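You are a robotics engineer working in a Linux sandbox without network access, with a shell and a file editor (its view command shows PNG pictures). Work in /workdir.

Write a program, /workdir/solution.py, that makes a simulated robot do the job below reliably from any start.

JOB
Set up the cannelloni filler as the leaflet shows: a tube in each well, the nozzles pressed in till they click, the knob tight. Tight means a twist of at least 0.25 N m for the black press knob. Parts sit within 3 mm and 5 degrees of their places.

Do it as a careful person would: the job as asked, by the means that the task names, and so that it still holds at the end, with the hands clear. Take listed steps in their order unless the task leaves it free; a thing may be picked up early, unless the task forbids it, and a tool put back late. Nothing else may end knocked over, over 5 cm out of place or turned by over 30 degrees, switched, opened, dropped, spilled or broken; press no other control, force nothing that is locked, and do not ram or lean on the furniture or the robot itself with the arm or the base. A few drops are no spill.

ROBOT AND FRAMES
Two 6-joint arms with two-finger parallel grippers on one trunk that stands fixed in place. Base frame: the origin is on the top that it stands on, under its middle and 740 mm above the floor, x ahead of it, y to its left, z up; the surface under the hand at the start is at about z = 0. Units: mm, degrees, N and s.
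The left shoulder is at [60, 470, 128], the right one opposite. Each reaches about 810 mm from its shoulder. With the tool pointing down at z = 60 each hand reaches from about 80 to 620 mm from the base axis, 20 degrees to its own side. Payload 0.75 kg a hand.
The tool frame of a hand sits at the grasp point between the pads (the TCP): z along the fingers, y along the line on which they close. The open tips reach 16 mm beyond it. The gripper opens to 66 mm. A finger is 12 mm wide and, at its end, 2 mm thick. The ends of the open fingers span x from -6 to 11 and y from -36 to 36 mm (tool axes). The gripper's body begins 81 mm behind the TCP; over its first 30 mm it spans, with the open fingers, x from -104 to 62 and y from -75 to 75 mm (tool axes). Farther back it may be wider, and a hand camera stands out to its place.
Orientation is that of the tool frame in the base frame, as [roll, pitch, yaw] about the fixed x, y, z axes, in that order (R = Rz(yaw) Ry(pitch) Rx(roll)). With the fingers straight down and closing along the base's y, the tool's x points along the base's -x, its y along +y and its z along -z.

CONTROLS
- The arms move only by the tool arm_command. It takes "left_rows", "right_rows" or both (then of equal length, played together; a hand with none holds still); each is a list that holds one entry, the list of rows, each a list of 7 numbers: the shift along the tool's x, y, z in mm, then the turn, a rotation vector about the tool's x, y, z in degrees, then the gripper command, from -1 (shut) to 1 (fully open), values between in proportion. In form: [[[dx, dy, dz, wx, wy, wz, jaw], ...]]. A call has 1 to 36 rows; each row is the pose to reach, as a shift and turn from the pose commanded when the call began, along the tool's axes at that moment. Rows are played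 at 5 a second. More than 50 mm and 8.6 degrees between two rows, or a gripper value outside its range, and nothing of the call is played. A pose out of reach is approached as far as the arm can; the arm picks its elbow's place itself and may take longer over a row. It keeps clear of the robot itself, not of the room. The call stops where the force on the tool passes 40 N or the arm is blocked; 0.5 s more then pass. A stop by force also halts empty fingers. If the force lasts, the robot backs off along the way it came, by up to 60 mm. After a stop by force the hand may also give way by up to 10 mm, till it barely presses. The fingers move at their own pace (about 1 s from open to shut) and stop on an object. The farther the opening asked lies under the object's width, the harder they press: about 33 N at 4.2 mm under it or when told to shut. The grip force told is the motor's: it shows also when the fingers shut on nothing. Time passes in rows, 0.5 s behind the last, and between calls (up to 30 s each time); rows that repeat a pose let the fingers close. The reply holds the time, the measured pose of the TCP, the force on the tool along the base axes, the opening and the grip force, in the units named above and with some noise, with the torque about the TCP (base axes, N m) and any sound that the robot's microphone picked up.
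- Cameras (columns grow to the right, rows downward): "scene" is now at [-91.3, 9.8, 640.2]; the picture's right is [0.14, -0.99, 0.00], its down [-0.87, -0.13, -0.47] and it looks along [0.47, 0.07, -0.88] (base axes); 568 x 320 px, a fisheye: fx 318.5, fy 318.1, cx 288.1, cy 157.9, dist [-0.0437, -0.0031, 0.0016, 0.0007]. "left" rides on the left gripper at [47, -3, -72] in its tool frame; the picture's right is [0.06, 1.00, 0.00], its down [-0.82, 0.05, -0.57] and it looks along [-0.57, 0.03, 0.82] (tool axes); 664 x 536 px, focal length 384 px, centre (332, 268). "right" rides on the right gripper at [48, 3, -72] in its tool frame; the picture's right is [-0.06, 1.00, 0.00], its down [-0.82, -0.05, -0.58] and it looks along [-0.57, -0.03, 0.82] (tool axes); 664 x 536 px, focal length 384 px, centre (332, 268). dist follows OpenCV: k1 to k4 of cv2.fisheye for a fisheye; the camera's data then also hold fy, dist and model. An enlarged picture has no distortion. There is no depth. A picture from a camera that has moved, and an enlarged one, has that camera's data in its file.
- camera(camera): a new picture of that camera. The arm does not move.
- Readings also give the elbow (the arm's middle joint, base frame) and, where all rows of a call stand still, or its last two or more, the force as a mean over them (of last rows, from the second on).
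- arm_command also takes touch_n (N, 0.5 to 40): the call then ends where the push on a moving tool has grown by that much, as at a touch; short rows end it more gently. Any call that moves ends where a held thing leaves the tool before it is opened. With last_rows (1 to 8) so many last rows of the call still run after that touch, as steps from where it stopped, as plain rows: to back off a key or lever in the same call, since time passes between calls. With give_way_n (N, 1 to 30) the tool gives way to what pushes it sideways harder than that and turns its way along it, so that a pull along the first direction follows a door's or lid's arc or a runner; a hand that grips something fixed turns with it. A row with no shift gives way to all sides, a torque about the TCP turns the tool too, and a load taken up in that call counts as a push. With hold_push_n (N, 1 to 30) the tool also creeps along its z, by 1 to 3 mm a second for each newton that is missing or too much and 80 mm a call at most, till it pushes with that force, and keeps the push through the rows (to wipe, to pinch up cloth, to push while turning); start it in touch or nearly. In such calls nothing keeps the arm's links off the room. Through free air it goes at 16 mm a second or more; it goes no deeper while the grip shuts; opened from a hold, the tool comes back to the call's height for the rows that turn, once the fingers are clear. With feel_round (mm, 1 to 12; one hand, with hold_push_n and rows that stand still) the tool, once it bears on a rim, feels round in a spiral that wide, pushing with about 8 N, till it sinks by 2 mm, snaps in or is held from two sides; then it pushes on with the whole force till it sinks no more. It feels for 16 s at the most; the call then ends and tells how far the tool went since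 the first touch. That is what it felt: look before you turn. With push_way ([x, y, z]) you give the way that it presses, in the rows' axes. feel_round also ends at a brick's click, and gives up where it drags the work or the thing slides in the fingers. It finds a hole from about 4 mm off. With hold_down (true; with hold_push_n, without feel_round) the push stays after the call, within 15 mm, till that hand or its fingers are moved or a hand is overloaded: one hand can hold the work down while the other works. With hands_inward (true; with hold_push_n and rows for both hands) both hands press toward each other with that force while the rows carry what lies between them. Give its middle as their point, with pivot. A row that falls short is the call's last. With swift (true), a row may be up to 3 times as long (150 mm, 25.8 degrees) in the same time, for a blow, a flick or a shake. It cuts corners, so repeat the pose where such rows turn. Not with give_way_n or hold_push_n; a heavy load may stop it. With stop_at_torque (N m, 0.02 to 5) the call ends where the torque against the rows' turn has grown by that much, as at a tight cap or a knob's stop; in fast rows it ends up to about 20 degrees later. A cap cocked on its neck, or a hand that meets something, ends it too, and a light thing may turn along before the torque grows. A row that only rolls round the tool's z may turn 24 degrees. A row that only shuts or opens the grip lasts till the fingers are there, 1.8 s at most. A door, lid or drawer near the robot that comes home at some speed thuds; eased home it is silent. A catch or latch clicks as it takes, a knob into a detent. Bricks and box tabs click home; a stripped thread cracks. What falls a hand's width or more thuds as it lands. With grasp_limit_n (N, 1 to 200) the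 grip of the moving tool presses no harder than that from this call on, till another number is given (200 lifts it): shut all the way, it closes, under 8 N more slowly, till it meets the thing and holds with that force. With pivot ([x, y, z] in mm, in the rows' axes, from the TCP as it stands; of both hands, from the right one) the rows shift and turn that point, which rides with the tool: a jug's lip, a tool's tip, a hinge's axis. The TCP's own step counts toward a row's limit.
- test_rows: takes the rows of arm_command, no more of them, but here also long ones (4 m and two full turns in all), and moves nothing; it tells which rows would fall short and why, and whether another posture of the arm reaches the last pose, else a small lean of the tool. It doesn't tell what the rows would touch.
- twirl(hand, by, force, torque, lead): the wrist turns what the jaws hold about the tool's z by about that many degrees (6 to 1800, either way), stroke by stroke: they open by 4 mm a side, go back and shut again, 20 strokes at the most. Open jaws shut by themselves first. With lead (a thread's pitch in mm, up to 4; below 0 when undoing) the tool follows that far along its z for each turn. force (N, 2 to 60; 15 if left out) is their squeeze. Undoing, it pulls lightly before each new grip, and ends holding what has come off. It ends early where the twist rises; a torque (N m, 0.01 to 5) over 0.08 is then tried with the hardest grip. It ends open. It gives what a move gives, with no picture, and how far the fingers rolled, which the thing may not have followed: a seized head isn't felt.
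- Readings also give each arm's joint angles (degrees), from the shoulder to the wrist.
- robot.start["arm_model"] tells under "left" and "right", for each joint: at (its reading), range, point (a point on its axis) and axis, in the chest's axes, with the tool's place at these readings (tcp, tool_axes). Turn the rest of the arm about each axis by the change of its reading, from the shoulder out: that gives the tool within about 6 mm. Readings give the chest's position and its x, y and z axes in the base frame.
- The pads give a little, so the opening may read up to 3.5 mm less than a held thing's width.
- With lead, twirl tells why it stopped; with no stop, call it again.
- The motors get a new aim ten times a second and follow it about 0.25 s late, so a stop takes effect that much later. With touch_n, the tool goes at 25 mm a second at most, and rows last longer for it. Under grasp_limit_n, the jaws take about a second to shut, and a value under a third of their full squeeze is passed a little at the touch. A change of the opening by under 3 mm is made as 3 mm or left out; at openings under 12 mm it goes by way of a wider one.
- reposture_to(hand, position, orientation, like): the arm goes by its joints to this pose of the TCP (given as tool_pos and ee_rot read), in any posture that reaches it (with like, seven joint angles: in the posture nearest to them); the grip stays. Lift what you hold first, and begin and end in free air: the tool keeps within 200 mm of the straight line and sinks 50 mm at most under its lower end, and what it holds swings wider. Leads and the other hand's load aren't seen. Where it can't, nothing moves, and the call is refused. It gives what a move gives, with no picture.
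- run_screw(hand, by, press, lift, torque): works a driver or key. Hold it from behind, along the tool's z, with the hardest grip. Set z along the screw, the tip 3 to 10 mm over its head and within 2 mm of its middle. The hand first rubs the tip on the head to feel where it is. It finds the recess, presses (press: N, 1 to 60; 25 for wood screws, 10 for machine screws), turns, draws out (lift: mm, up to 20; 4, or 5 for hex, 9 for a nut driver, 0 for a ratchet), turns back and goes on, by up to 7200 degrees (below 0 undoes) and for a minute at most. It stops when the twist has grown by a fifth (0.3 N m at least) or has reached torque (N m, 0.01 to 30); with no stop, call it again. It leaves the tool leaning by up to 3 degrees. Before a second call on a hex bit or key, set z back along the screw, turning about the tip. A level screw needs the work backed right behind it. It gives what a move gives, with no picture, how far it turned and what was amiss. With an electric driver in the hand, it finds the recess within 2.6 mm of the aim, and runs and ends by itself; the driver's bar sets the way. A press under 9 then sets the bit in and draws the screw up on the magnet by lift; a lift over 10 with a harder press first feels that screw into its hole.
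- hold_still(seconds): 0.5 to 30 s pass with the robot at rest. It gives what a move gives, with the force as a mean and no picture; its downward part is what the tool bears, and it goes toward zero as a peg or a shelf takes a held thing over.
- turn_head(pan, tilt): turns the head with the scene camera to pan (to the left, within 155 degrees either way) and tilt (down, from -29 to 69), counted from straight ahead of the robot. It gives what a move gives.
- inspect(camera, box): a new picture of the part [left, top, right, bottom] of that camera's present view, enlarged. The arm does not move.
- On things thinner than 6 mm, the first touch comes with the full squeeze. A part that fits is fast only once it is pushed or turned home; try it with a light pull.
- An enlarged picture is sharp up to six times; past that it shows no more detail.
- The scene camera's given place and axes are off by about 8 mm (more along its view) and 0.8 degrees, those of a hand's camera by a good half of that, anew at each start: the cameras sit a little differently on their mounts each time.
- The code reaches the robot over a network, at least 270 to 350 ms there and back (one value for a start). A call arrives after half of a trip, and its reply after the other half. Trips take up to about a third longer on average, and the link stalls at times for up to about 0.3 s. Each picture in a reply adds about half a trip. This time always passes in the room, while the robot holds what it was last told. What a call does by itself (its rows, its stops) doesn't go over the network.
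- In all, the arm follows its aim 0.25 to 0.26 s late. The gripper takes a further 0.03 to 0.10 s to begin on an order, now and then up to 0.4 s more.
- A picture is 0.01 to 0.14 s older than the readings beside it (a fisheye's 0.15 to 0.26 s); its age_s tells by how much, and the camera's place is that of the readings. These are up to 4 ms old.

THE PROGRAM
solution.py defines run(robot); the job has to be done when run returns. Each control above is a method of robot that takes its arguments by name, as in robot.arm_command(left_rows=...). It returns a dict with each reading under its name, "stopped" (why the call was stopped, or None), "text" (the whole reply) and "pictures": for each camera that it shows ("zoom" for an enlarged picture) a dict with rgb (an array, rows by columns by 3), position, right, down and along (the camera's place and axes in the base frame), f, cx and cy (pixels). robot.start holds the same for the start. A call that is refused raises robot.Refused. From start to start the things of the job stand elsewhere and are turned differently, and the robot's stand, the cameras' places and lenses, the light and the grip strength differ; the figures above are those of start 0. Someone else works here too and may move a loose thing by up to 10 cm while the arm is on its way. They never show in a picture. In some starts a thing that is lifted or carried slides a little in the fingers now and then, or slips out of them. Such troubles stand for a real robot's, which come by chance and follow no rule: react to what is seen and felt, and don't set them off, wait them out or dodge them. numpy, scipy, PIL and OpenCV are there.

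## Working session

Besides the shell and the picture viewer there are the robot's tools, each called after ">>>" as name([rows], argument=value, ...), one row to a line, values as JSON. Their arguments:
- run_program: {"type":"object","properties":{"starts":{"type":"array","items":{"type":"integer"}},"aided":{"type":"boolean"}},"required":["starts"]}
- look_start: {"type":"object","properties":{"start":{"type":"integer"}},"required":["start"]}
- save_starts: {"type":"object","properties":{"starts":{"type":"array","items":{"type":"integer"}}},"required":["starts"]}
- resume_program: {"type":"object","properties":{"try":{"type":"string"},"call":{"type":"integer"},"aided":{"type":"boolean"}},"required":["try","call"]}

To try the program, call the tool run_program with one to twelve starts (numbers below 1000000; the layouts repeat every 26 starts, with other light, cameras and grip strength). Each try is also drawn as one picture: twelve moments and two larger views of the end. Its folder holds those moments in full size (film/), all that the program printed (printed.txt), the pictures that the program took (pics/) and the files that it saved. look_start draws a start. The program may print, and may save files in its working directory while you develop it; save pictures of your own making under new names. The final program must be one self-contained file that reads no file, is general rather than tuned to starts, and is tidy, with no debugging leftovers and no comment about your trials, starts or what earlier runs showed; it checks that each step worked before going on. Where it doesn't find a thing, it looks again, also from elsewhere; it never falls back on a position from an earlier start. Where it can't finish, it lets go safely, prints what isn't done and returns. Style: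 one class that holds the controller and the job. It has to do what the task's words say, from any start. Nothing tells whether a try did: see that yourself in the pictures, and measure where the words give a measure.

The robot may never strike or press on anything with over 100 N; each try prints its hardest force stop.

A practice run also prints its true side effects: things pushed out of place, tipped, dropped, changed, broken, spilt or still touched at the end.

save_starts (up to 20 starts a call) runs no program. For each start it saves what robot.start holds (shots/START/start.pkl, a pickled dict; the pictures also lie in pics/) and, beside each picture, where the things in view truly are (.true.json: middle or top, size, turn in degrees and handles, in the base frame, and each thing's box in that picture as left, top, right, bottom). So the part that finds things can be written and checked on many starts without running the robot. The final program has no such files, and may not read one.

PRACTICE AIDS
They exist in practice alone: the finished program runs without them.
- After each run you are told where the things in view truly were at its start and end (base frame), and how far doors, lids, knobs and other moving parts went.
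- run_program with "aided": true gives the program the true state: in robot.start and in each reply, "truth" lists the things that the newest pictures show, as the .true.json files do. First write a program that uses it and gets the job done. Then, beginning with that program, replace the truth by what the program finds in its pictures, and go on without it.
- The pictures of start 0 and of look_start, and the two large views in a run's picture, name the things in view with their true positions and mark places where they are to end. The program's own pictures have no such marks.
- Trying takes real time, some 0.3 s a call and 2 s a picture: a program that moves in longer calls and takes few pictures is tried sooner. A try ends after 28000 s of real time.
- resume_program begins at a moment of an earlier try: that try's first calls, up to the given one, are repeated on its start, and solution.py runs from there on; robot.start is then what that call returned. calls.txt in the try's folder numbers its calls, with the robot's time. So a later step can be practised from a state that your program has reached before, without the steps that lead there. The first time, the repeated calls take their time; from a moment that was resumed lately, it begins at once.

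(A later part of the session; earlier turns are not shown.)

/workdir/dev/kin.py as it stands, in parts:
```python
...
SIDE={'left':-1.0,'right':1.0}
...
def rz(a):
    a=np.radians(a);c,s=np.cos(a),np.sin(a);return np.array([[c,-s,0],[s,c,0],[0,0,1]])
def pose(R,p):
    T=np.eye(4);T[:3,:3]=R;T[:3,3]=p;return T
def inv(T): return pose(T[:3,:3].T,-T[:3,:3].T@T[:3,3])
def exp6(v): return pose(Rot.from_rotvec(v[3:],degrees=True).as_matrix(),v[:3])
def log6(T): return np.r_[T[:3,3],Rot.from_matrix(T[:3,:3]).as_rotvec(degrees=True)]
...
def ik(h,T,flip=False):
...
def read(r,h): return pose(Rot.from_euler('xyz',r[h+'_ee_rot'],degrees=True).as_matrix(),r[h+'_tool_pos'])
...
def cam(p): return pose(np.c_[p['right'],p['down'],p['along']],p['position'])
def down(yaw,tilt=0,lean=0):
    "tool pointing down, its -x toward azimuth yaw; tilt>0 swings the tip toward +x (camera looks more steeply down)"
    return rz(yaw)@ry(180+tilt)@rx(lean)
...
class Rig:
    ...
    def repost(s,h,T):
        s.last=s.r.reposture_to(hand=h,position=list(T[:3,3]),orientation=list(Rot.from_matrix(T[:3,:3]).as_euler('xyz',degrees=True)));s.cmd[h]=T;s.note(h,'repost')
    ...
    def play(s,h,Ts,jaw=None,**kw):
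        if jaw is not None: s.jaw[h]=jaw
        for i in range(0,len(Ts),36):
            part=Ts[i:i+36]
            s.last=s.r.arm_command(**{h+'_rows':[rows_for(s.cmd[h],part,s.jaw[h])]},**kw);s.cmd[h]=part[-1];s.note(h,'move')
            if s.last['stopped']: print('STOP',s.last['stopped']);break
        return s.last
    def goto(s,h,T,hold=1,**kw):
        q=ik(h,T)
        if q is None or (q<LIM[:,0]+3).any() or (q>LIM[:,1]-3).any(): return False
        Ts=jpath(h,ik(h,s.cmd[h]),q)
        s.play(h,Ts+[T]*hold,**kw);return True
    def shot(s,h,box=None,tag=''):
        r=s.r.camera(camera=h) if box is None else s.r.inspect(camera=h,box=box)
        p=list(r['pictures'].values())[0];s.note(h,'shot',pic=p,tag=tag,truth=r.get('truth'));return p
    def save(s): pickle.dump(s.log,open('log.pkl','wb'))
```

```bash
cd /workdir; cat > dev/util.py <<'EOF'
import numpy as np, cv2, pickle, glob, json
from PIL import Image
np.set_printoptions(precision=2,suppress=True,linewidth=200)
def sheet(ims,cols,name,scale=1.0):
    ims=[cv2.resize(i,None,fx=scale,fy=scale,interpolation=cv2.INTER_AREA if scale<1 else cv2.INTER_CUBIC) if scale!=1 else i for i in ims]
    H=max(i.shape[0] for i in ims);W=max(i.shape[1] for i in ims)
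    rows=(len(ims)+cols-1)//cols
    out=np.zeros((H*rows,W*cols,3),np.uint8)
    for k,i in enumerate(ims):
        if i.ndim==2: i=np.dstack([i]*3)
        out[k//cols*H:k//cols*H+i.shape[0],k%cols*W:k%cols*W+i.shape[1]]=i
    Image.fromarray(out).save('/workdir/v/'+name+'.png')
def load(run): return pickle.load(open(glob.glob(f'/workdir/runs/{run:03d}_*')[0]+'/log.pkl','rb'))
EOF
cd dev; python3 - <<'EOF'
from kin import *; from util import *
L=load(5)
sh=[e for e in L if e['kind']=='shot']
sheet([e['pic']['rgb'] for e in sh[1:7]+sh[19:25]],4,'a',0.65)
prev={}
for e in L:
    if e['kind'] in('move','repost'):
        h=e['h'];qc=ik(h,e['cmd']);q=ik(h,read(e['r'],h))
        print(h[0],'q',np.round(q),'dq',np.round(qc-prev.get(h,qc)),'err',q-qc)
        prev[h]=qc
EOF
```

```text
l q [  9.  -4.  82.   0. 103.   9.] dq [0. 0. 0. 0. 0. 0.] err [ 0.1   1.37  0.    0.19 -0.18  0.04]
r q [  9.  -4.  82.  -0. 103.   9.] dq [0. 0. 0. 0. 0. 0.] err [ 0.06  1.32 -0.18 -0.06 -0.22  0.04]
l q [  82.   13.   70.  -27.   87. -113.] dq [  73.   18.  -14.  -28.  -16. -122.] err [-0.02  0.12  0.97  0.48  0.06  0.19]
l q [  60.   -2.   86.   -1.   70. -163.] dq [-22. -16.  17.  27. -17. -50.] err [-0.06  1.41 -0.13 -0.13  0.48  0.05]
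l q [66. 21. 56. -5. 96. 27.] dq [  6.  23. -31.  -4.  26. 190.] err [-0.18  0.45  0.58  0.09  0.03 -0.44]
l q [ 61.  29.  41.   1. 106.  33.] dq [ -5.   8. -15.   6.   9.   5.] err [ 0.11  0.64  0.09 -0.31  0.27 -0.07]
l q [ 45.  13.  70.  21.  83. 126.] dq [-17. -17.  30.  20. -22.  93.] err [ 0.07  1.85  0.02 -0.3   0.2  -0.09]
l q [ 70.  11.  73. -12.  81. -94.] dq [  25.   -2.    3.  -33.   -3. -220.] err [0.01 1.6  0.18 0.11 0.29 0.15]
l q [  76.   11.   74.  -20.   80. -149.] dq [  6.  -0.   1.  -8.  -1. -55.] err [-0.3   1.63  0.19  0.51  0.15  0.07]
l q [53. -1. 88. 10. 71. 68.] dq [-24. -12.  14.  31.  -9. 217.] err [ 0.33  1.54 -0.03 -0.45  0.19 -0.11]
l q [ 44.  -6.  93.  21.  68. 139.] dq [-8. -4.  5. 10. -3. 72.] err [-0.    1.31  0.21 -0.08  0.2  -0.36]
l q [ 71.  25.  51. -15.  97. -67.] dq [  27.   32.  -42.  -36.   30. -207.] err [-0.21  0.21  0.9   0.54 -0.28  0.04]
l q [ 73.  28.  48. -18. 100. -84.] dq [  2.   3.  -4.  -3.   2. -17.] err [-0.12  0.4   0.62  0.43 -0.13  0.26]
l q [ 55.  17.  66.   7.  83. 138.] dq [-18. -12.  19.  26. -16. 223.] err [ 0.26  1.73  0.22 -0.28  0.05 -0.15]
l q [ 54.  16.  67.   9.  82. 151.] dq [-1. -1.  1.  1. -1. 12.] err [ 0.1   1.61  0.48 -0.07 -0.17 -0.08]
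l q [ 61.  22.  50.  -3.  96. -85.] dq [   7.    7.  -17.  -12.   13. -237.] err [-0.    0.48  0.56 -0.18  0.07  0.39]
l q [  63.   24.   47.   -5.   99. -131.] dq [  1.   1.  -3.  -2.   3. -46.] err [-0.06  0.53  0.25  0.05  0.32  0.4 ]
l q [ 50.  26.  48.  15.  97. 102.] dq [-13.   3.   1.  20.  -1. 234.] err [ 0.04  0.28  0.57 -0.17 -0.09 -0.45]
l q [ 49.  26.  48.  16.  97. 122.] dq [-1.  0.  0.  2. -0. 20.] err [ 0.16  0.4   0.64 -0.2   0.02 -0.26]
l q [ 61.  30.  40.   0. 100. 155.] dq [ 12.   3.  -7. -16.   3.  32.] err [ 0.1   0.63  0.25 -0.05 -0.02  0.04]
l q [ 55.  26.  51.   8.  93. 146.] dq [-6. -5. 10.  8. -6. -9.] err [ 0.13  1.57  0.82 -0.3  -0.32  0.41]
l q [ 56.  26.  51.   8.  94. 106.] dq [  1.   1.   1.  -1.   1. -40.] err [-0.15  0.99  0.35  0.04 -0.29  0.42]
l q [  66.   -1.   87.   -7.   69. -128.] dq [  10.  -27.   36.  -15.  -26. -234.] err [-0.12  1.39  0.21  0.1   0.2   0.23]
l q [  67.   -5.   92.   -9.   65. -161.] dq [  1.  -4.   5.  -2.  -4. -32.] err [-0.19  1.22  0.33  0.22  0.03  0.35]
l q [64. 16. 65. -2. 87. 82.] dq [ -3.  22. -28.   8.  21. 243.] err [ 0.26  0.33  0.71 -0.29  0.02 -0.11]
l q [64. 16. 64. -1. 87. 89.] dq [-0.  1. -1.  0.  1.  7.] err [ 0.13  0.22  1.   -0.08 -0.17 -0.26]
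l q [ 53.   1.  82.   9.  73. 159.] dq [-11. -17.  19.  10. -14.  70.] err [ 0.21  1.51  0.17 -0.24  0.08 -0.04]
l q [ 73.  27.  48. -18. 100. -56.] dq [  20.   27.  -35.  -27.   28. -215.] err [-0.11  0.35  0.73  0.36 -0.18  0.13]
l q [ 73.  27.  48. -18. 101. -56.] dq [0. 0. 0. 0. 0. 0.] err [-0.08  0.41  0.65  0.28 -0.1   0.12]
l q [  9.  -4.  82.  -0. 103.   9.] dq [-65. -32.  35.  18.   2.  65.] err [-0.06  1.31 -0.1  -0.1   0.13 -0.28]
r q [ 58.  26.  46.   4.  97. 160.] dq [ 49.  31. -37.   4.  -6. 152.] err [ 0.02  0.71  0.46 -0.06  0.1  -0.44]
r q [ 52.  26.  46.  11. 104.  10.] dq [  -6.    0.   -0.    7.    7. -151.] err [ 0.06  0.53  0.72 -0.05 -0.05 -0.02]
r q [  72.    9.   74.  -15.   80. -141.] dq [  21.  -18.   28.  -27.  -24. -151.] err [-0.12  1.56 -0.    0.19  0.41 -0.07]
r q [  85.   -1.   87.  -30.   77. -107.] dq [ 13. -10.  13. -15.  -2.  34.] err [ 0.12  1.53 -0.    0.22  0.19 -0.05]
r q [ 56.  29.  44.   4. 103. -35.] dq [-29.  31. -45.  34.  27.  72.] err [ 0.11  0.18  1.17 -0.21 -0.38 -0.14]
r q [ 48.  23.  54.  17.  94. 131.] dq [ -8.  -7.  11.  13. -10. 166.] err [ 0.15  1.93 -0.08 -0.25  0.19 -0.09]
r q [ 72.  16.  69. -15.  83. -88.] dq [  23.   -7.   15.  -32.  -11. -219.] err [ 0.02  1.81 -0.22  0.19  0.38  0.34]
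r q [  76.   14.   71.  -20.   81. -125.] dq [  4.  -1.   3.  -5.  -2. -37.] err [ 0.01  1.8  -0.28  0.21  0.42  0.15]
r q [ 66.  25.  44.  -8. 105. -25.] dq [-10.  12. -29.  13.  25. 100.] err [ 0.09  0.17  1.23  0.05 -0.43 -0.21]
r q [ 54.  21.  56.   9.  91. 148.] dq [-12.  -6.  14.  17. -16. 173.] err [ 0.14  1.81 -0.02 -0.26  0.41 -0.08]
r q [ 30.   3.  89.  38.  77. 105.] dq [-25. -17.  33.  29. -13. -43.] err [ 0.27  1.37 -0.05 -0.66  0.09  0.28]
r q [ 58.  17.  62.   4.  86. 167.] dq [ 29.  16. -29. -35.  10.  63.] err [ 0.06 -0.02  1.56  0.28 -0.82 -0.19]
r q [ 35.  11.  78.  33.  82. 106.] dq [-24.  -8.  18.  30.  -5. -62.] err [ 0.07  1.65 -0.05 -0.26  0.14 -0.01]
r q [ 24.   4.  83.  41.  86. 101.] dq [-11.  -7.   6.   8.   4.  -5.] err [-0.04  1.45 -0.02 -0.43 -0.07  0.22]
r q [ 49.  22.  56.  17.  93. 115.] dq [ 25.  19. -29. -24.   7.  15.] err [-0.01  0.31  0.97 -0.04 -0.12 -0.46]
r q [ 83.  31.  39. -30. 107. -97.] dq [  35.    9.  -17.  -47.   14. -213.] err [-0.2   0.39  1.02  0.55 -0.19  0.56]
r q [  85.   31.   38.  -31.  108. -103.] dq [ 1.  0. -0. -1.  0. -6.] err [ 0.03  0.41  0.97  0.43 -0.04  0.41]
r q [  80.   17.   65.  -25.   88. -119.] dq [ -5. -16.  28.   7. -20. -16.] err [-0.05  1.77 -0.06  0.19  0.23  0.18]
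r q [ 60.  31.  38.   2. 103. 102.] dq [-20.  15. -28.  27.  15. 221.] err [ 0.16  0.46  0.87 -0.21 -0.13 -0.15]
r q [ 56.  33.  33.   7. 106. 145.] dq [-4.  3. -5.  5.  3. 43.] err [ 0.11  0.3   0.84 -0.22 -0.12 -0.42]
r q [59. 16. 65.  5. 87. 89.] dq [  3. -19.  33.  -2. -19. -56.] err [ 0.06  1.47  0.32 -0.06  0.2   0.15]
r q [  9.  -4.  82.   0. 103.   9.] dq [-50. -20.  18.  -5.  16. -80.] err [ 0.    0.96 -0.11  0.26  0.12  0.06]
```

View /workdir/v/a.png

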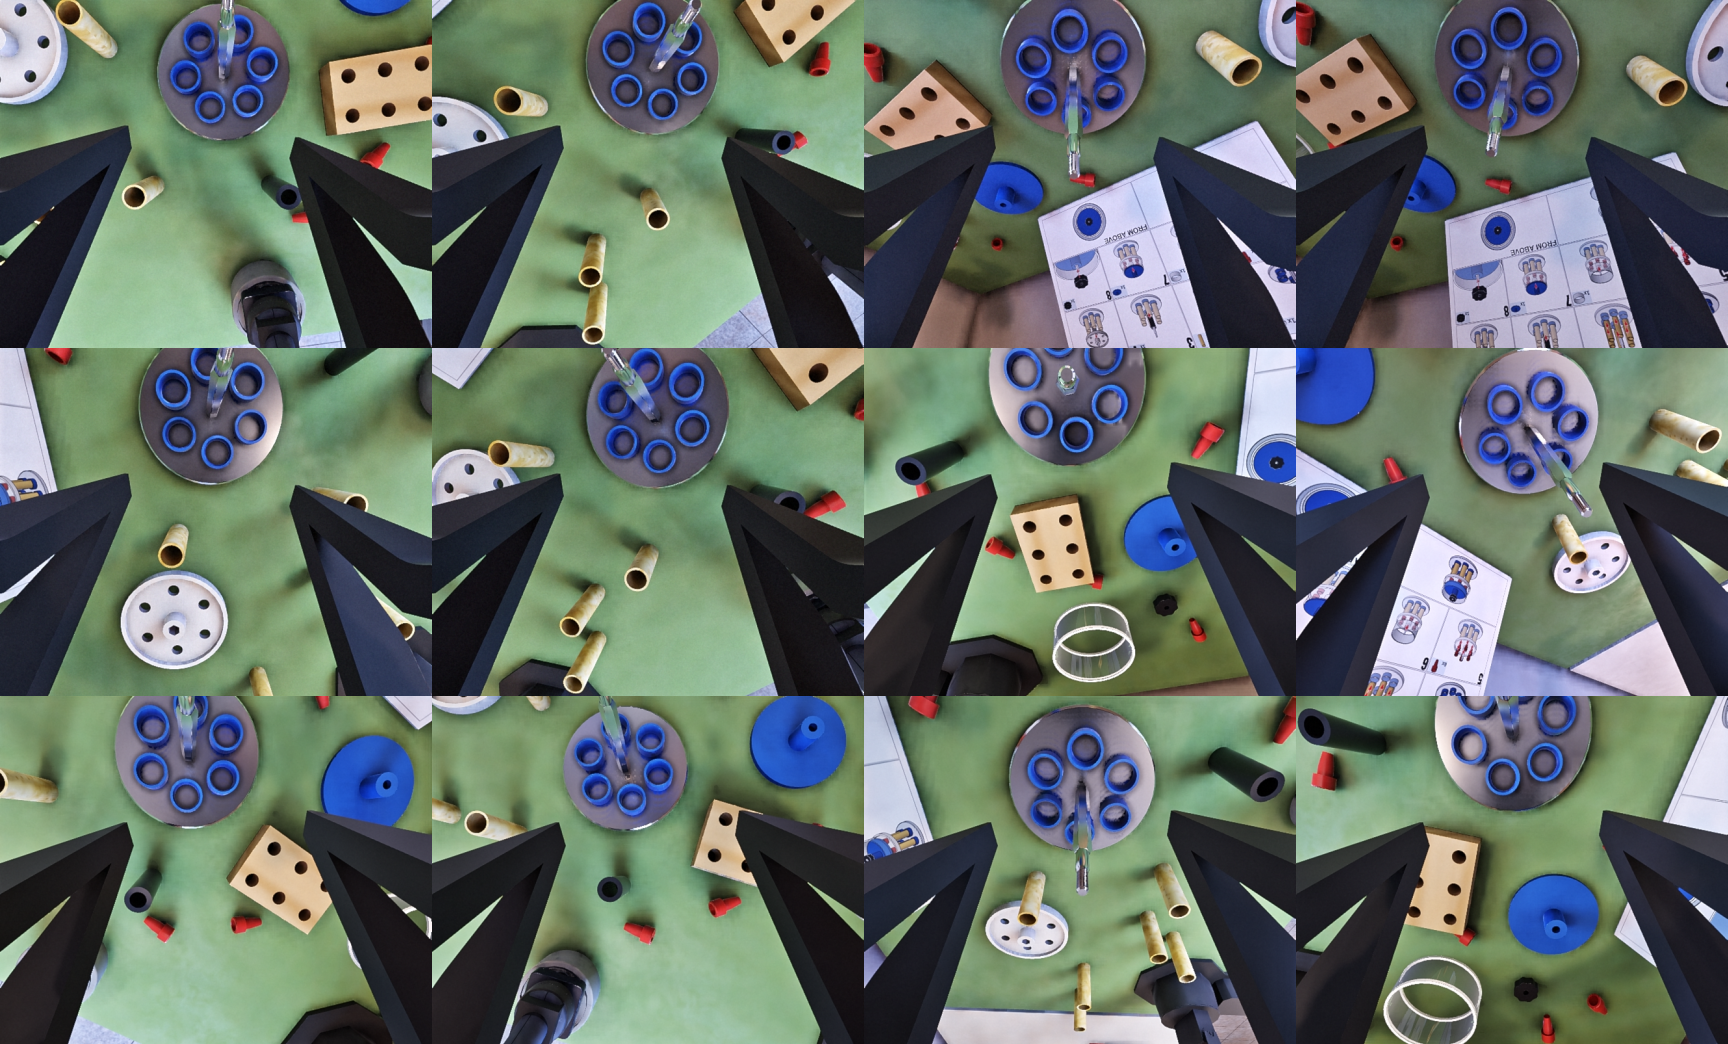

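```bash
cd /workdir; cat >> dev/kin.py <<'EOF'
CAM={'left':exp6(np.array([47.2,-2.3,-70.5,-28.15,-26.45,83.65])),'right':exp6(np.array([47.1,3.7,-71.8,-26.9,-28.55,90.2]))}
def proj(T,p,P):
    c=(np.asarray(P)-T[:3,3])@T[:3,:3]
    return c[...,:2]/c[...,2:]*p['f']+[p['cx'],p['cy']]
def aim(h,P,dist,R,v=-0.3):
    ray=R@CAM[h][:3,:3]@np.array([0,v,1]);ray/=np.linalg.norm(ray)
    return pose(R,np.asarray(P)-ray*dist-R@CAM[h][:3,3])
def boxat(g,h,P,rad):
    T=read(g.last,h)@CAM[h];u=proj(T,dict(f=384.1,cx=332,cy=268),P);r=384*rad/np.linalg.norm(T[:3,3]-P)
    return [int(max(0,u[0]-r*1.24)),int(max(0,u[1]-r)),int(min(664,u[0]+r*1.24)),int(min(536,u[1]+r))]
EOF
cat > solution.py <<'EOF'
import sys; sys.path.insert(0,'/workdir/dev')
from kin import *
def run(robot):
    g=Rig(robot)
    park={'left':pose(down(0),[380,420,300]),'right':pose(down(0),[380,-420,300])}
    for h in SIDE: g.repost(h,park[h])
    def look(h,P,dist,R,rad,tag,v=-0.3):
        P=np.array(P,float);T=aim(h,P,dist,R,v)
        up=g.cmd[h].copy();up[2,3]=max(up[2,3],270)
        T2=T.copy();T2[2,3]=max(T[2,3],270)
        g.goto(h,up);g.goto(h,T2)
        if not g.goto(h,T,hold=2): print('no reach',tag);return
        g.shot(h,tag=tag+'_wide');g.shot(h,boxat(g,h,P,rad),tag)
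    L,Rr='left','right'
    look(L,[412,295,10],230,down(0,18),110,'disc1')
    look(L,[412,295,10],260,down(-60,-25),110,'disc2')
    look(L,[188,242,60],200,down(-90,-15),70,'tube')
    look(L,[325,0,100],330,down(-70,-45),140,'base_side',v=-0.2)
    g.shot(L,boxat(g,L,np.array([325,0,170.]),55),'rod')
    g.goto(L,pose(g.cmd[L][:3,:3],g.cmd[L][:3,3]+[0,0,100]))
    look(L,[325,0,20],330,down(0,18),110,'base_top')
    g.shot(L,boxat(g,L,np.array([325,0,170.]),30),'rod_top')
    g.goto(L,park[L])
    look(Rr,[435,-215,15],240,down(60,-20),95,'piston')
    look(Rr,[286,-401,25],260,down(0,-10),110,'barrel')
    look(Rr,[420,-350,10],170,down(0,-10),45,'knob')
    look(Rr,[181,-185,10],170,down(0,18),45,'nozzle1')
    look(Rr,[181,-185,10],190,down(124,-20),45,'nozzle2')
    look(Rr,[163,-34,60],220,down(90,-15),70,'sleeve')
    g.goto(Rr,pose(g.cmd[Rr][:3,:3],g.cmd[Rr][:3,3]+[0,0,130]))
    g.goto(Rr,park[Rr])
    for j in (1,0.5,0,-0.5,-1):
        g.play(L,[g.cmd[L]]*3,jaw=j);g.shot(L,tag=f'jaw{j}')
    g.play(L,[g.cmd[L]]*3,jaw=1)
    g.last=robot.turn_head(pan=0,tilt=10)
    for yaw in (0,90,180):
        g.goto(L,pose(down(yaw),[300,0,480]),hold=2);g.shot('scene',[184,80,384,280],f'hand{yaw}')
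    g.save()
EOF
```

```text
(no output)
```

>>> run_program(starts=[0], aided=true)

```text
start 0: the program ran to its end; ended at 107 s after 72 calls; force stops 0; side effects: none; picture: runs/006_start0/film.png
truly, at the start (base frame, mm): cannelloni tube middle [188.0, 134.0, 45.0], turned 156.0 degrees; cannelloni tube middle [390.0, 163.0, 45.0], turned -98.0 degrees; cannelloni tube middle [125.0, 296.0, 45.0], turned -52.0 degrees; cannelloni tube middle [295.0, 418.0, 45.0], turned -144.0 degrees; cannelloni tube middle [296.0, 527.0, 45.0], turned 85.0 degrees; cannelloni tube middle [188.0, 242.0, 45.0], turned 108.0 degrees; black spacer sleeve middle [163.0, -34.0, 48.0], turned 61.0 degrees; white nozzle disc middle [412.0, 295.0, 15.0], turned -95.0 degrees; clear barrel middle [286.0, -401.0, 28.0], turned 29.0 degrees; blue piston middle [435.0, -215.0, 20.0], turned -89.0 degrees; red nozzle middle [108.0, -78.0, 10.0], turned 87.0 degrees; red nozzle middle [486.0, -81.0, 10.0], turned -120.0 degrees; red nozzle middle [483.0, -431.0, 10.0], turned 107.0 degrees; red nozzle middle [554.0, -361.0, 10.0], turned -42.0 degrees; red nozzle middle [303.0, -271.0, 10.0], turned -156.0 degrees; red nozzle middle [181.0, -185.0, 10.0], turned -56.0 degrees
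truly, at the end (base frame, mm): cannelloni tube middle [188.0, 134.0, 45.0], turned 156.0 degrees; cannelloni tube middle [390.0, 163.0, 45.0], turned -98.0 degrees; cannelloni tube middle [125.0, 296.0, 45.0], turned -52.0 degrees; cannelloni tube middle [295.0, 418.0, 45.0], turned -144.0 degrees; cannelloni tube middle [296.0, 527.0, 45.0], turned 85.0 degrees; cannelloni tube middle [188.0, 242.0, 45.0], turned 108.0 degrees; black spacer sleeve middle [163.0, -34.0, 48.0], turned 61.0 degrees; white nozzle disc middle [412.0, 295.0, 15.0], turned -95.0 degrees; clear barrel middle [286.0, -401.0, 28.0], turned 29.0 degrees; blue piston middle [435.0, -215.0, 20.0], turned -89.0 degrees; red nozzle middle [486.0, -81.0, 10.0], turned -120.0 degrees; red nozzle middle [483.0, -431.0, 10.0], turned 107.0 degrees; red nozzle middle [554.0, -361.0, 10.0], turned -42.0 degrees; red nozzle middle [303.0, -271.0, 10.0], turned -156.0 degrees; red nozzle middle [181.0, -185.0, 10.0], turned -56.0 degrees; black press knob middle [426.0, -354.0, 10.0], turned -15.0 degrees
no reach base_top
```

```bash
cd /workdir/dev; python3 - <<'EOF'
from kin import *; from util import *
L=load(6)
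S={e['tag']:e for e in L if e['kind']=='shot'}
print(list(S))
sheet([S[k]['pic']['rgb'] for k in ('disc1','disc2','tube','base_side','rod','piston')],3,'a',0.95)
sheet([S[k]['pic']['rgb'] for k in ('barrel','knob','nozzle1','nozzle2','sleeve','rod_top')],3,'b',0.8)
sheet([S[k]['pic']['rgb'] for k in ('jaw0','jaw-0.5','jaw-1','hand0','hand90','hand180')],3,'c',0.8)
EOF
```

```text
['disc1_wide', 'disc1', 'disc2_wide', 'disc2', 'tube_wide', 'tube', 'base_side_wide', 'base_side', 'rod', 'rod_top', 'piston_wide', 'piston', 'barrel_wide', 'barrel', 'knob_wide', 'knob', 'nozzle1_wide', 'nozzle1', 'nozzle2_wide', 'nozzle2', 'sleeve_wide', 'sleeve', 'jaw1', 'jaw0.5', 'jaw0', 'jaw-0.5', 'jaw-1', 'hand0', 'hand90', 'hand180']
```

View /workdir/v/a.png

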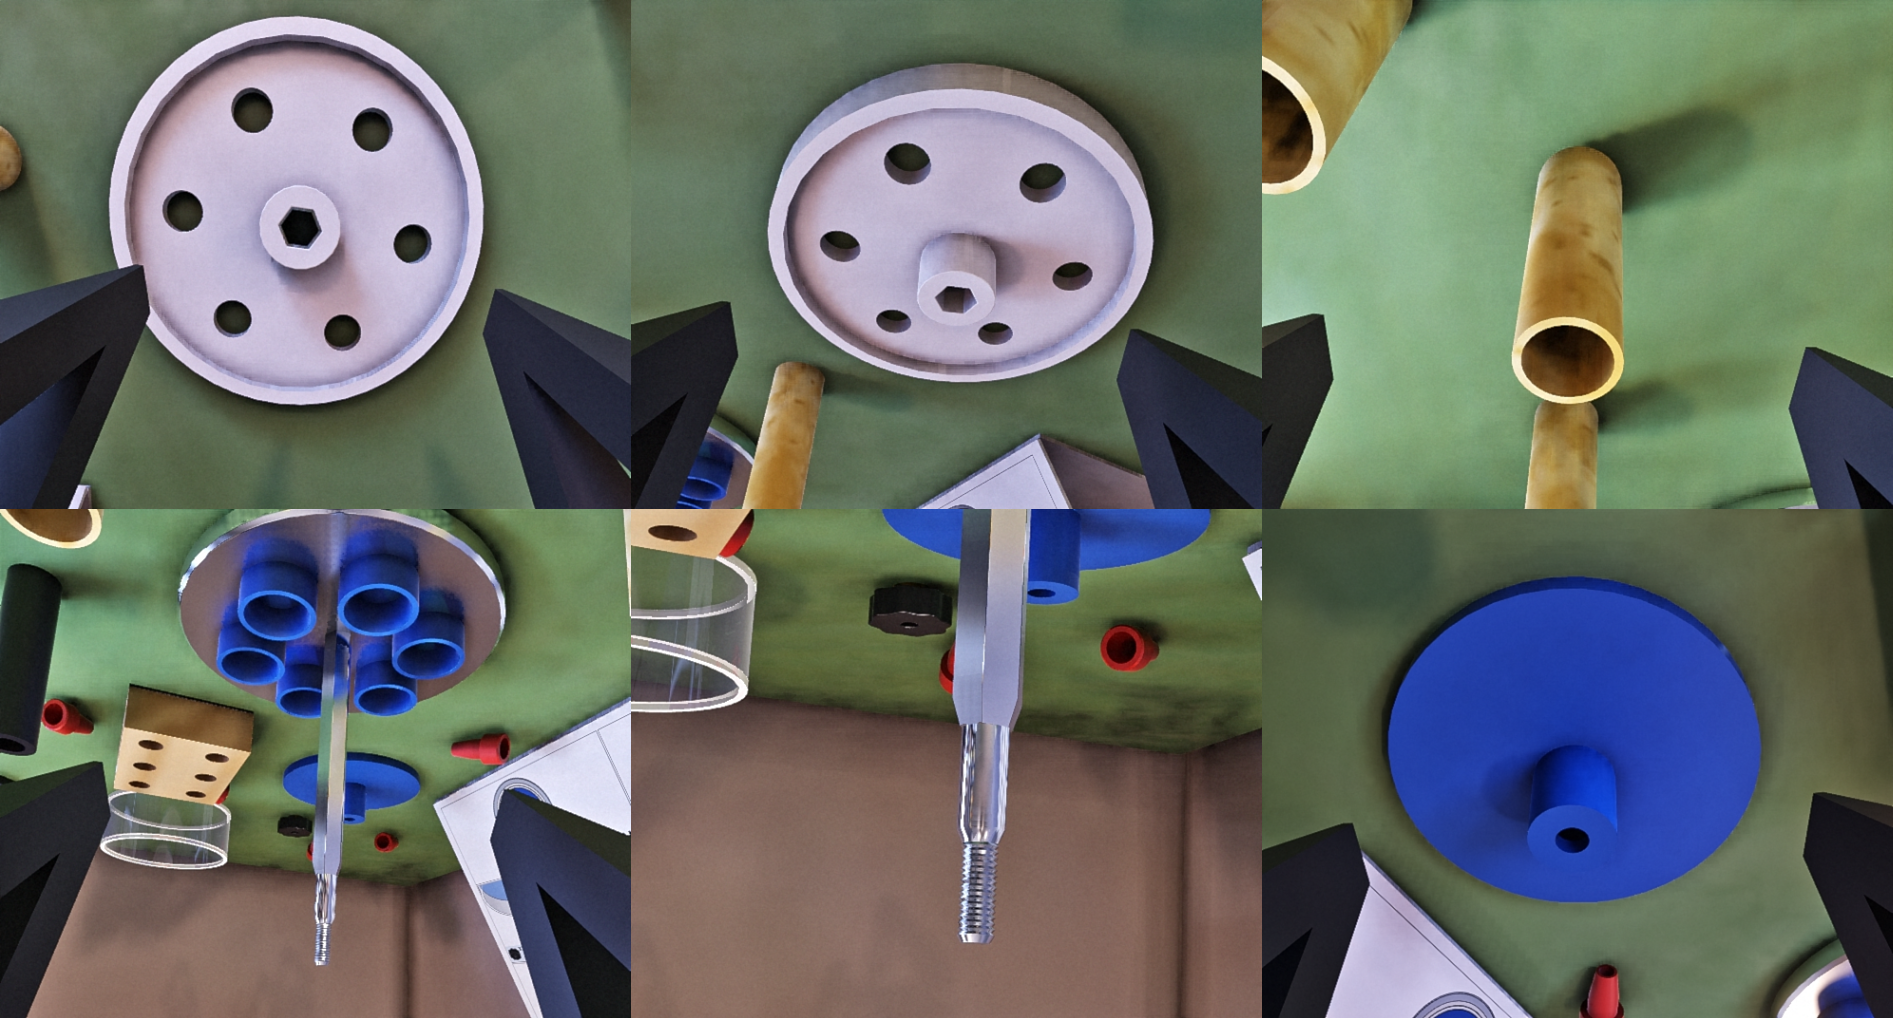

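View /workdir/v/b.png

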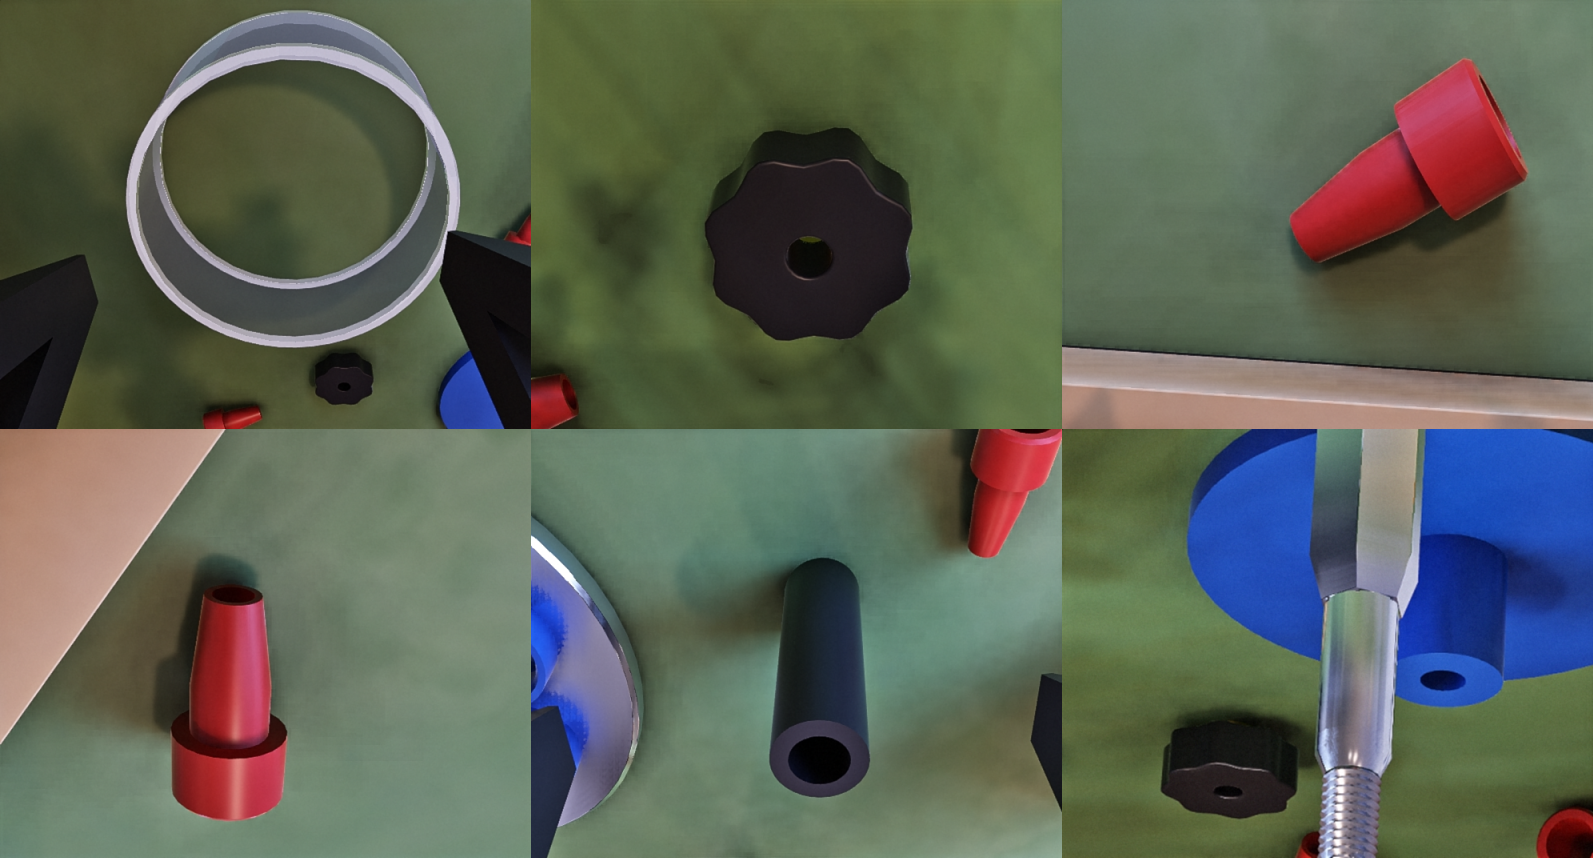

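View /workdir/v/c.png

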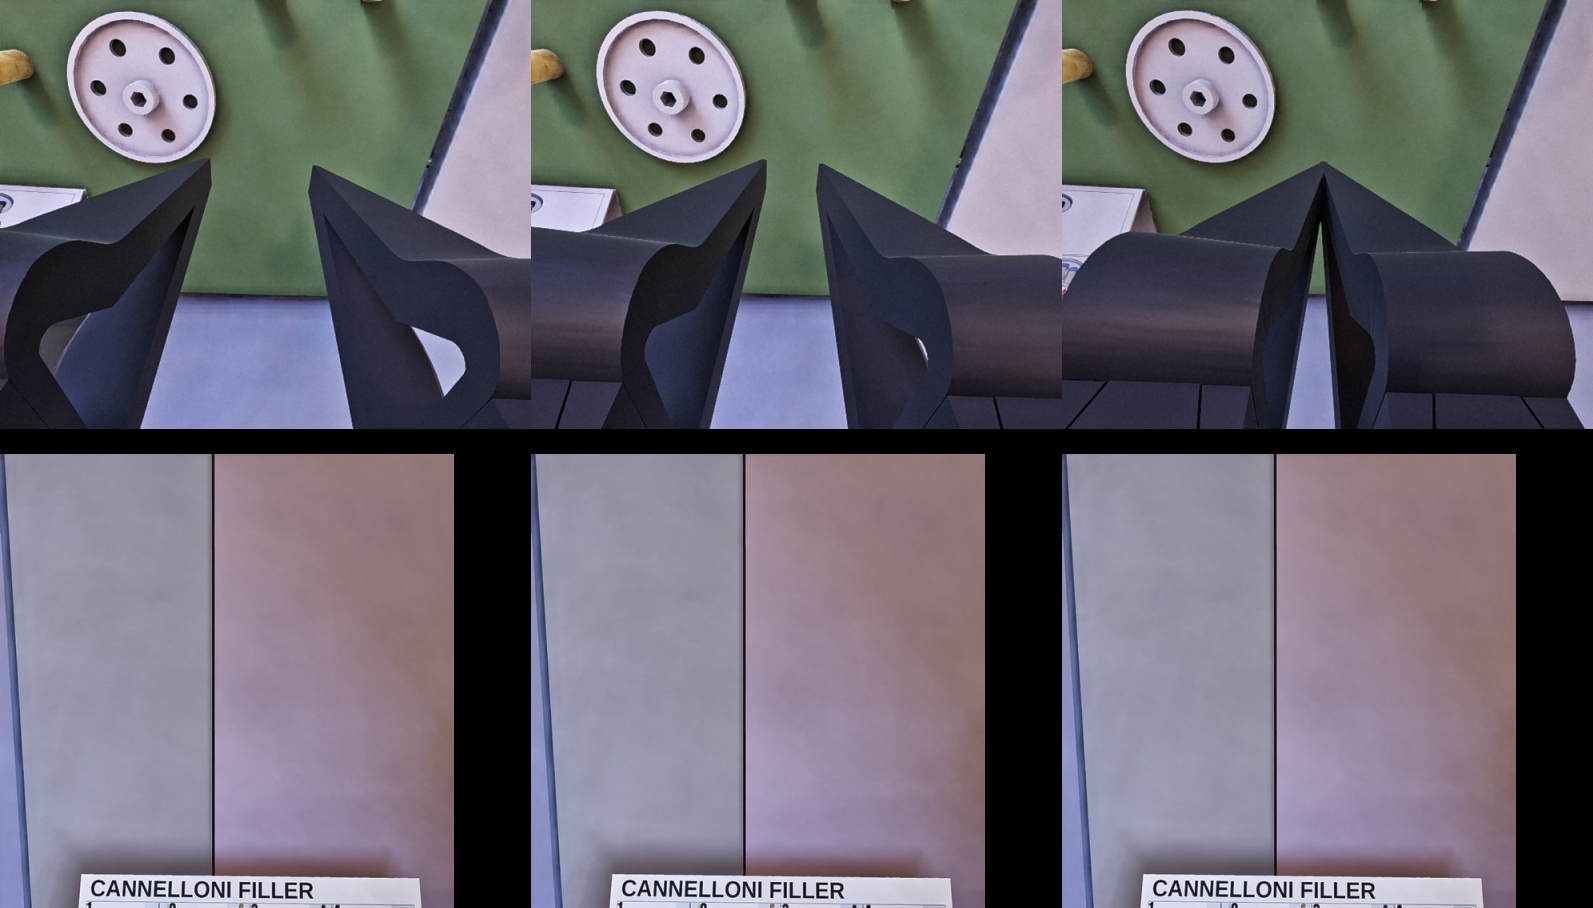

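```bash
cd /workdir/dev; cat > geo.py <<'EOF'
from kin import *; from util import *
from scipy.ndimage import map_coordinates
def ring_pts(cx,cy,z,r,n):
    a=(np.arange(n)+.5)*2*np.pi/n
    return np.c_[cx+r*np.cos(a),cy+r*np.sin(a),np.full(n,z)],np.c_[-np.sin(a),np.cos(a),0*a]
def side_pts(cx,cy,z0,r0,z1,r1,eye,n):
    k=(r1-r0)/(z1-z0);d=np.hypot(eye[0]-cx,eye[1]-cy);c=(r0+k*(eye[2]-z0))/d
    c=np.clip(c,-1,1)
    P=[];D=[]
    for s in(-1,1):
        a=np.arctan2(eye[1]-cy,eye[0]-cx)+s*np.arccos(c);e=np.array([np.cos(a),np.sin(a),0])
        A=[cx,cy,z0]+r0*e;B=[cx,cy,z1]+r1*e;t=((np.arange(n)+.5)/n)[:,None]
        P.append(A+t*(B-A));D.append(np.tile((B-A)/np.linalg.norm(B-A)*s,(n,1)))
    return np.vstack(P),np.vstack(D)
def hidden(P,eye,solids,eps=.3):
    D=eye-P;h=np.zeros(len(P),bool)
    for cx,cy,ri,ro,z0,z1 in solids:
        dz=np.where(abs(D[:,2])<1e-6,1e-6,D[:,2]);a=(z0+eps-P[:,2])/dz;b=(z1-eps-P[:,2])/dz
        t0=np.maximum(np.minimum(a,b),0);t1=np.minimum(np.maximum(a,b),1)
        Q=P[:,:2]-[cx,cy];E=D[:,:2];tm=np.clip(-(Q*E).sum(1)/((E*E).sum(1)+1e-9),t0,t1)
        r=lambda t:np.linalg.norm(Q+t[:,None]*E,axis=1)
        h|=(t1>t0)&(r(tm)<ro-eps)&(np.maximum(r(t0),r(t1))>ri+eps)
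    return h
def outline(m,eye):
    P=[];D=[]
    for r in m['rings']:
        p,d=ring_pts(*r);P.append(p);D.append(d)
    for s in m.get('sides',[]):
        p,d=side_pts(*s[:6],eye,s[6]);P.append(p);D.append(d)
    g=np.concatenate([np.full(len(p),i) for i,p in enumerate(P)])
    return np.vstack(P),np.vstack(D),g
def px(p,T,P):
    c=P@T[:3,:3].T+T[:3,3];return c[:,:2]/c[:,2:]*p['f']+[p['cx']-.5,p['cy']-.5]
def edges(img,u,n,K):
    s=np.arange(-K-1,K+1.01,.5);t=np.c_[-n[:,1],n[:,0]]
    acc=0
    for k in(-1.5,0,1.5):
        X=(u[:,None]+s[None,:,None]*n[:,None]+k*t[:,None]).astype(np.float32)
        acc=acc+cv2.remap(img,X[...,0],X[...,1],cv2.INTER_LINEAR,borderMode=cv2.BORDER_REPLICATE)/3
    g=np.linalg.norm(acc[:,2:]-acc[:,:-2],axis=2);s=s[1:-1]
    pk=(g[:,1:-1]>=g[:,2:])&(g[:,1:-1]>g[:,:-2])
    sc=np.where(pk,np.minimum(g[:,1:-1],25)*np.exp(-.5*(s[1:-1]/(K*.8))**2),0);i=sc.argmax(1)+1;j=np.arange(len(u))
    a,b,c=g[j,i-1],g[j,i],g[j,i+1];off=s[i]+.25*(a-c)/np.minimum(a-2*b+c,-1e-6)
    return off,np.where(sc.max(1)>0,b,0)
def prep(p,s=.8): return cv2.GaussianBlur(p['rgb'].astype(np.float32),(0,0),s)
def meas(p,img,m,T,K):
    eye=inv(T)[:3,3];P,D,g=outline(m,eye);u=px(p,T,P);t=px(p,T,P+.1*D)-u;t/=np.linalg.norm(t,axis=1)[:,None];n=np.c_[t[:,1],-t[:,0]]
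    H,W=img.shape[:2];ok=~hidden(P,eye,m['solids'])&(u[:,0]>3)&(u[:,1]>3)&(u[:,0]<W-4)&(u[:,1]<H-4)
    off,st=edges(img,u,n,K);ok&=st>4
    return u,n,off,ok,g
def coarse(p,m,T,R=40,img=None):
    img=prep(p,1.2) if img is None else img
    gx=cv2.Sobel(img,cv2.CV_32F,1,0)/8;gy=cv2.Sobel(img,cv2.CV_32F,0,1)/8
    A=(gx*gx-gy*gy).sum(2);B=2*(gx*gy).sum(2);M=(gx*gx+gy*gy).sum(2)+30
    A/=M;B/=M
    eye=inv(T)[:3,3];P,D,g=outline(m,eye);ok=~hidden(P,eye,m['solids']);P=P[ok];D=D[ok]
    best=(-1e9,)
    for sc in(.95,.975,1,1.025,1.05):
        T1=T.copy();T1[:3,3]*=sc
        u=px(p,T1,P);t=px(p,T1,P+.1*D)-u;a=np.arctan2(t[:,0],-t[:,1])*2
        Ap=np.pad(A,2*R);Bp=np.pad(B,2*R);S=np.zeros((2*R+1,2*R+1),np.float32)
        for (x,y),c,s in zip(np.round(u).astype(int)+R,np.cos(a),np.sin(a)):
            if x<0 or y<0 or x+2*R+1>Ap.shape[1] or y+2*R+1>Ap.shape[0]: continue
            S+=c*Ap[y:y+2*R+1,x:x+2*R+1]+s*Bp[y:y+2*R+1,x:x+2*R+1]
        y,x=np.unravel_index(S.argmax(),S.shape)
        if S.max()>best[0]:
            c=T1[:3,:3]@P.mean(0)+T1[:3,3];c2=c+np.array([x-R,y-R,0])*c[2]/p['f']
            rv=np.cross(c,c2)/np.linalg.norm(c)/np.linalg.norm(c2)
            best=(S.max(),pose(Rot.from_rotvec(rv).as_matrix(),[0,0,0])@T1)
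    return best[1],best[0]/len(P)
def bundle(pics,mf,par,Ts,sig,psig=(30,30,30,6,6,6),Ks=(6,5,4,3,3,2,2,2)):
    "mf(par)->model; free geometry with prior sig"
    par=np.array(par,float);p0=par.copy();Ts=[T.copy() for T in Ts];T0=[T.copy() for T in Ts];imgs=[prep(p) for p in pics];k=len(par)
    for K in Ks:
        N=k+6*len(pics);H=np.zeros((N,N));b=np.zeros(N);st=[]
        H[:k,:k]+=np.diag(1/np.square(sig));b[:k]+=(p0-par)/np.square(sig)
        for i,(p,img) in enumerate(zip(pics,imgs)):
            m=mf(par);u,n,off,ok,g=meas(p,img,m,Ts[i],K);eye=inv(Ts[i])[:3,3];P=outline(m,eye)[0]
            J=np.zeros((len(u),N))
            for j in range(k):
                q=par.copy();q[j]+=.01;J[:,j]=((px(p,Ts[i],outline(mf(q),eye)[0])-u)*n).sum(1)/.01
            for j in range(6):
                J[:,k+6*i+j]=((px(p,Ts[i]@exp6(np.eye(6)[j]*.01),P)-u)*n).sum(1)/.01
            w=ok*np.clip(1-(off/(K*1.0))**2,0,1)**2
            H+=J.T@(J*w[:,None]);b+=J.T@(w*off);s=slice(k+6*i,k+6*i+6)
            H[s,s]+=np.diag(1/np.square(psig));b[s]+=log6(inv(Ts[i])@T0[i])/np.square(psig)
            st.append((int(ok.sum()),round(float((abs(off[ok])<1).mean()),2)))
        d=np.linalg.solve(H,b);par+=d[:k]
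        Ts=[T@exp6(d[k+6*i:k+6*i+6]) for i,T in enumerate(Ts)]
    return par,Ts,st
def draw(p,m,T,K=2,z=1):
    im=cv2.resize(p['rgb'],None,fx=z,fy=z,interpolation=cv2.INTER_CUBIC);eye=inv(T)[:3,3]
    u,n,off,ok,g=meas(p,prep(p),m,T,K);vis=~hidden(outline(m,eye)[0],eye,m['solids'])
    for a,o,k,v in zip(u,off,ok,vis):
        if v: cv2.circle(im,tuple(np.round((a+.5)*z-.5).astype(int)),1,(0,255,0) if k and abs(o)<1 else (255,0,255),-1)
    return im
def six(R): return [(R*np.cos(k*np.pi/3),R*np.sin(k*np.pi/3)) for k in range(6)]
def best_yaw(p,m,Tf,yaws,R=50):
    c=[coarse(p,m,Tf(y),R) for y in yaws];return max(c,key=lambda x:x[1])
EOF
python3 - <<'EOF'
from geo import *
S={e['tag']:e for e in load(6) if e['kind']=='shot'}
def disc(v):
    R,rh,zp,zr,ri,rhub,ri2,zc=v
    return dict(rings=[(x,y,zp,rh,24) for x,y in six(R)]+[(0,0,zr,78,90),(0,0,0,78,90),(0,0,zr,ri,90),(0,0,30,rhub,40),(0,0,zp,ri2,90),(0,0,zp,rhub,30)],
      solids=[(0,0,0,78,0,zp),(0,0,ri,78,0,zr),(0,0,0,rhub,0,30)])
v=[48,8.25,8,16,73,15,72,14]
pics=[S[k]['pic'] for k in('disc1','disc2')]
Ts=[]
for p in pics:
    T,s=best_yaw(p,disc(v),lambda y:inv(cam(p))@pose(rz(y),[412,295,0]),range(0,60,3),60);Ts.append(T);print(s)
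v,Ts,st=bundle(pics,disc,v,Ts,[2,1,3,3,2,2,2,1],Ks=(10,8,8,6,6,5,4,3,3,2,2,2))
print(v,st)
for p,T in zip(pics,Ts): print(log6(cam(p)@T))
sheet([draw(p,disc(v),T,z=1.4) for p,T in zip(pics,Ts)],2,'a')
EOF
```

```text
0.55817115
0.5534517
[50.02  8.39  8.07 15.11 71.87 15.85 71.98 14.  ] [(441, 0.99), (468, 0.96)]
[417.48 288.22  -6.34  -1.71  -1.16  25.11]
[421.57 290.61   3.01  -1.02  -1.86  26.1 ]
```

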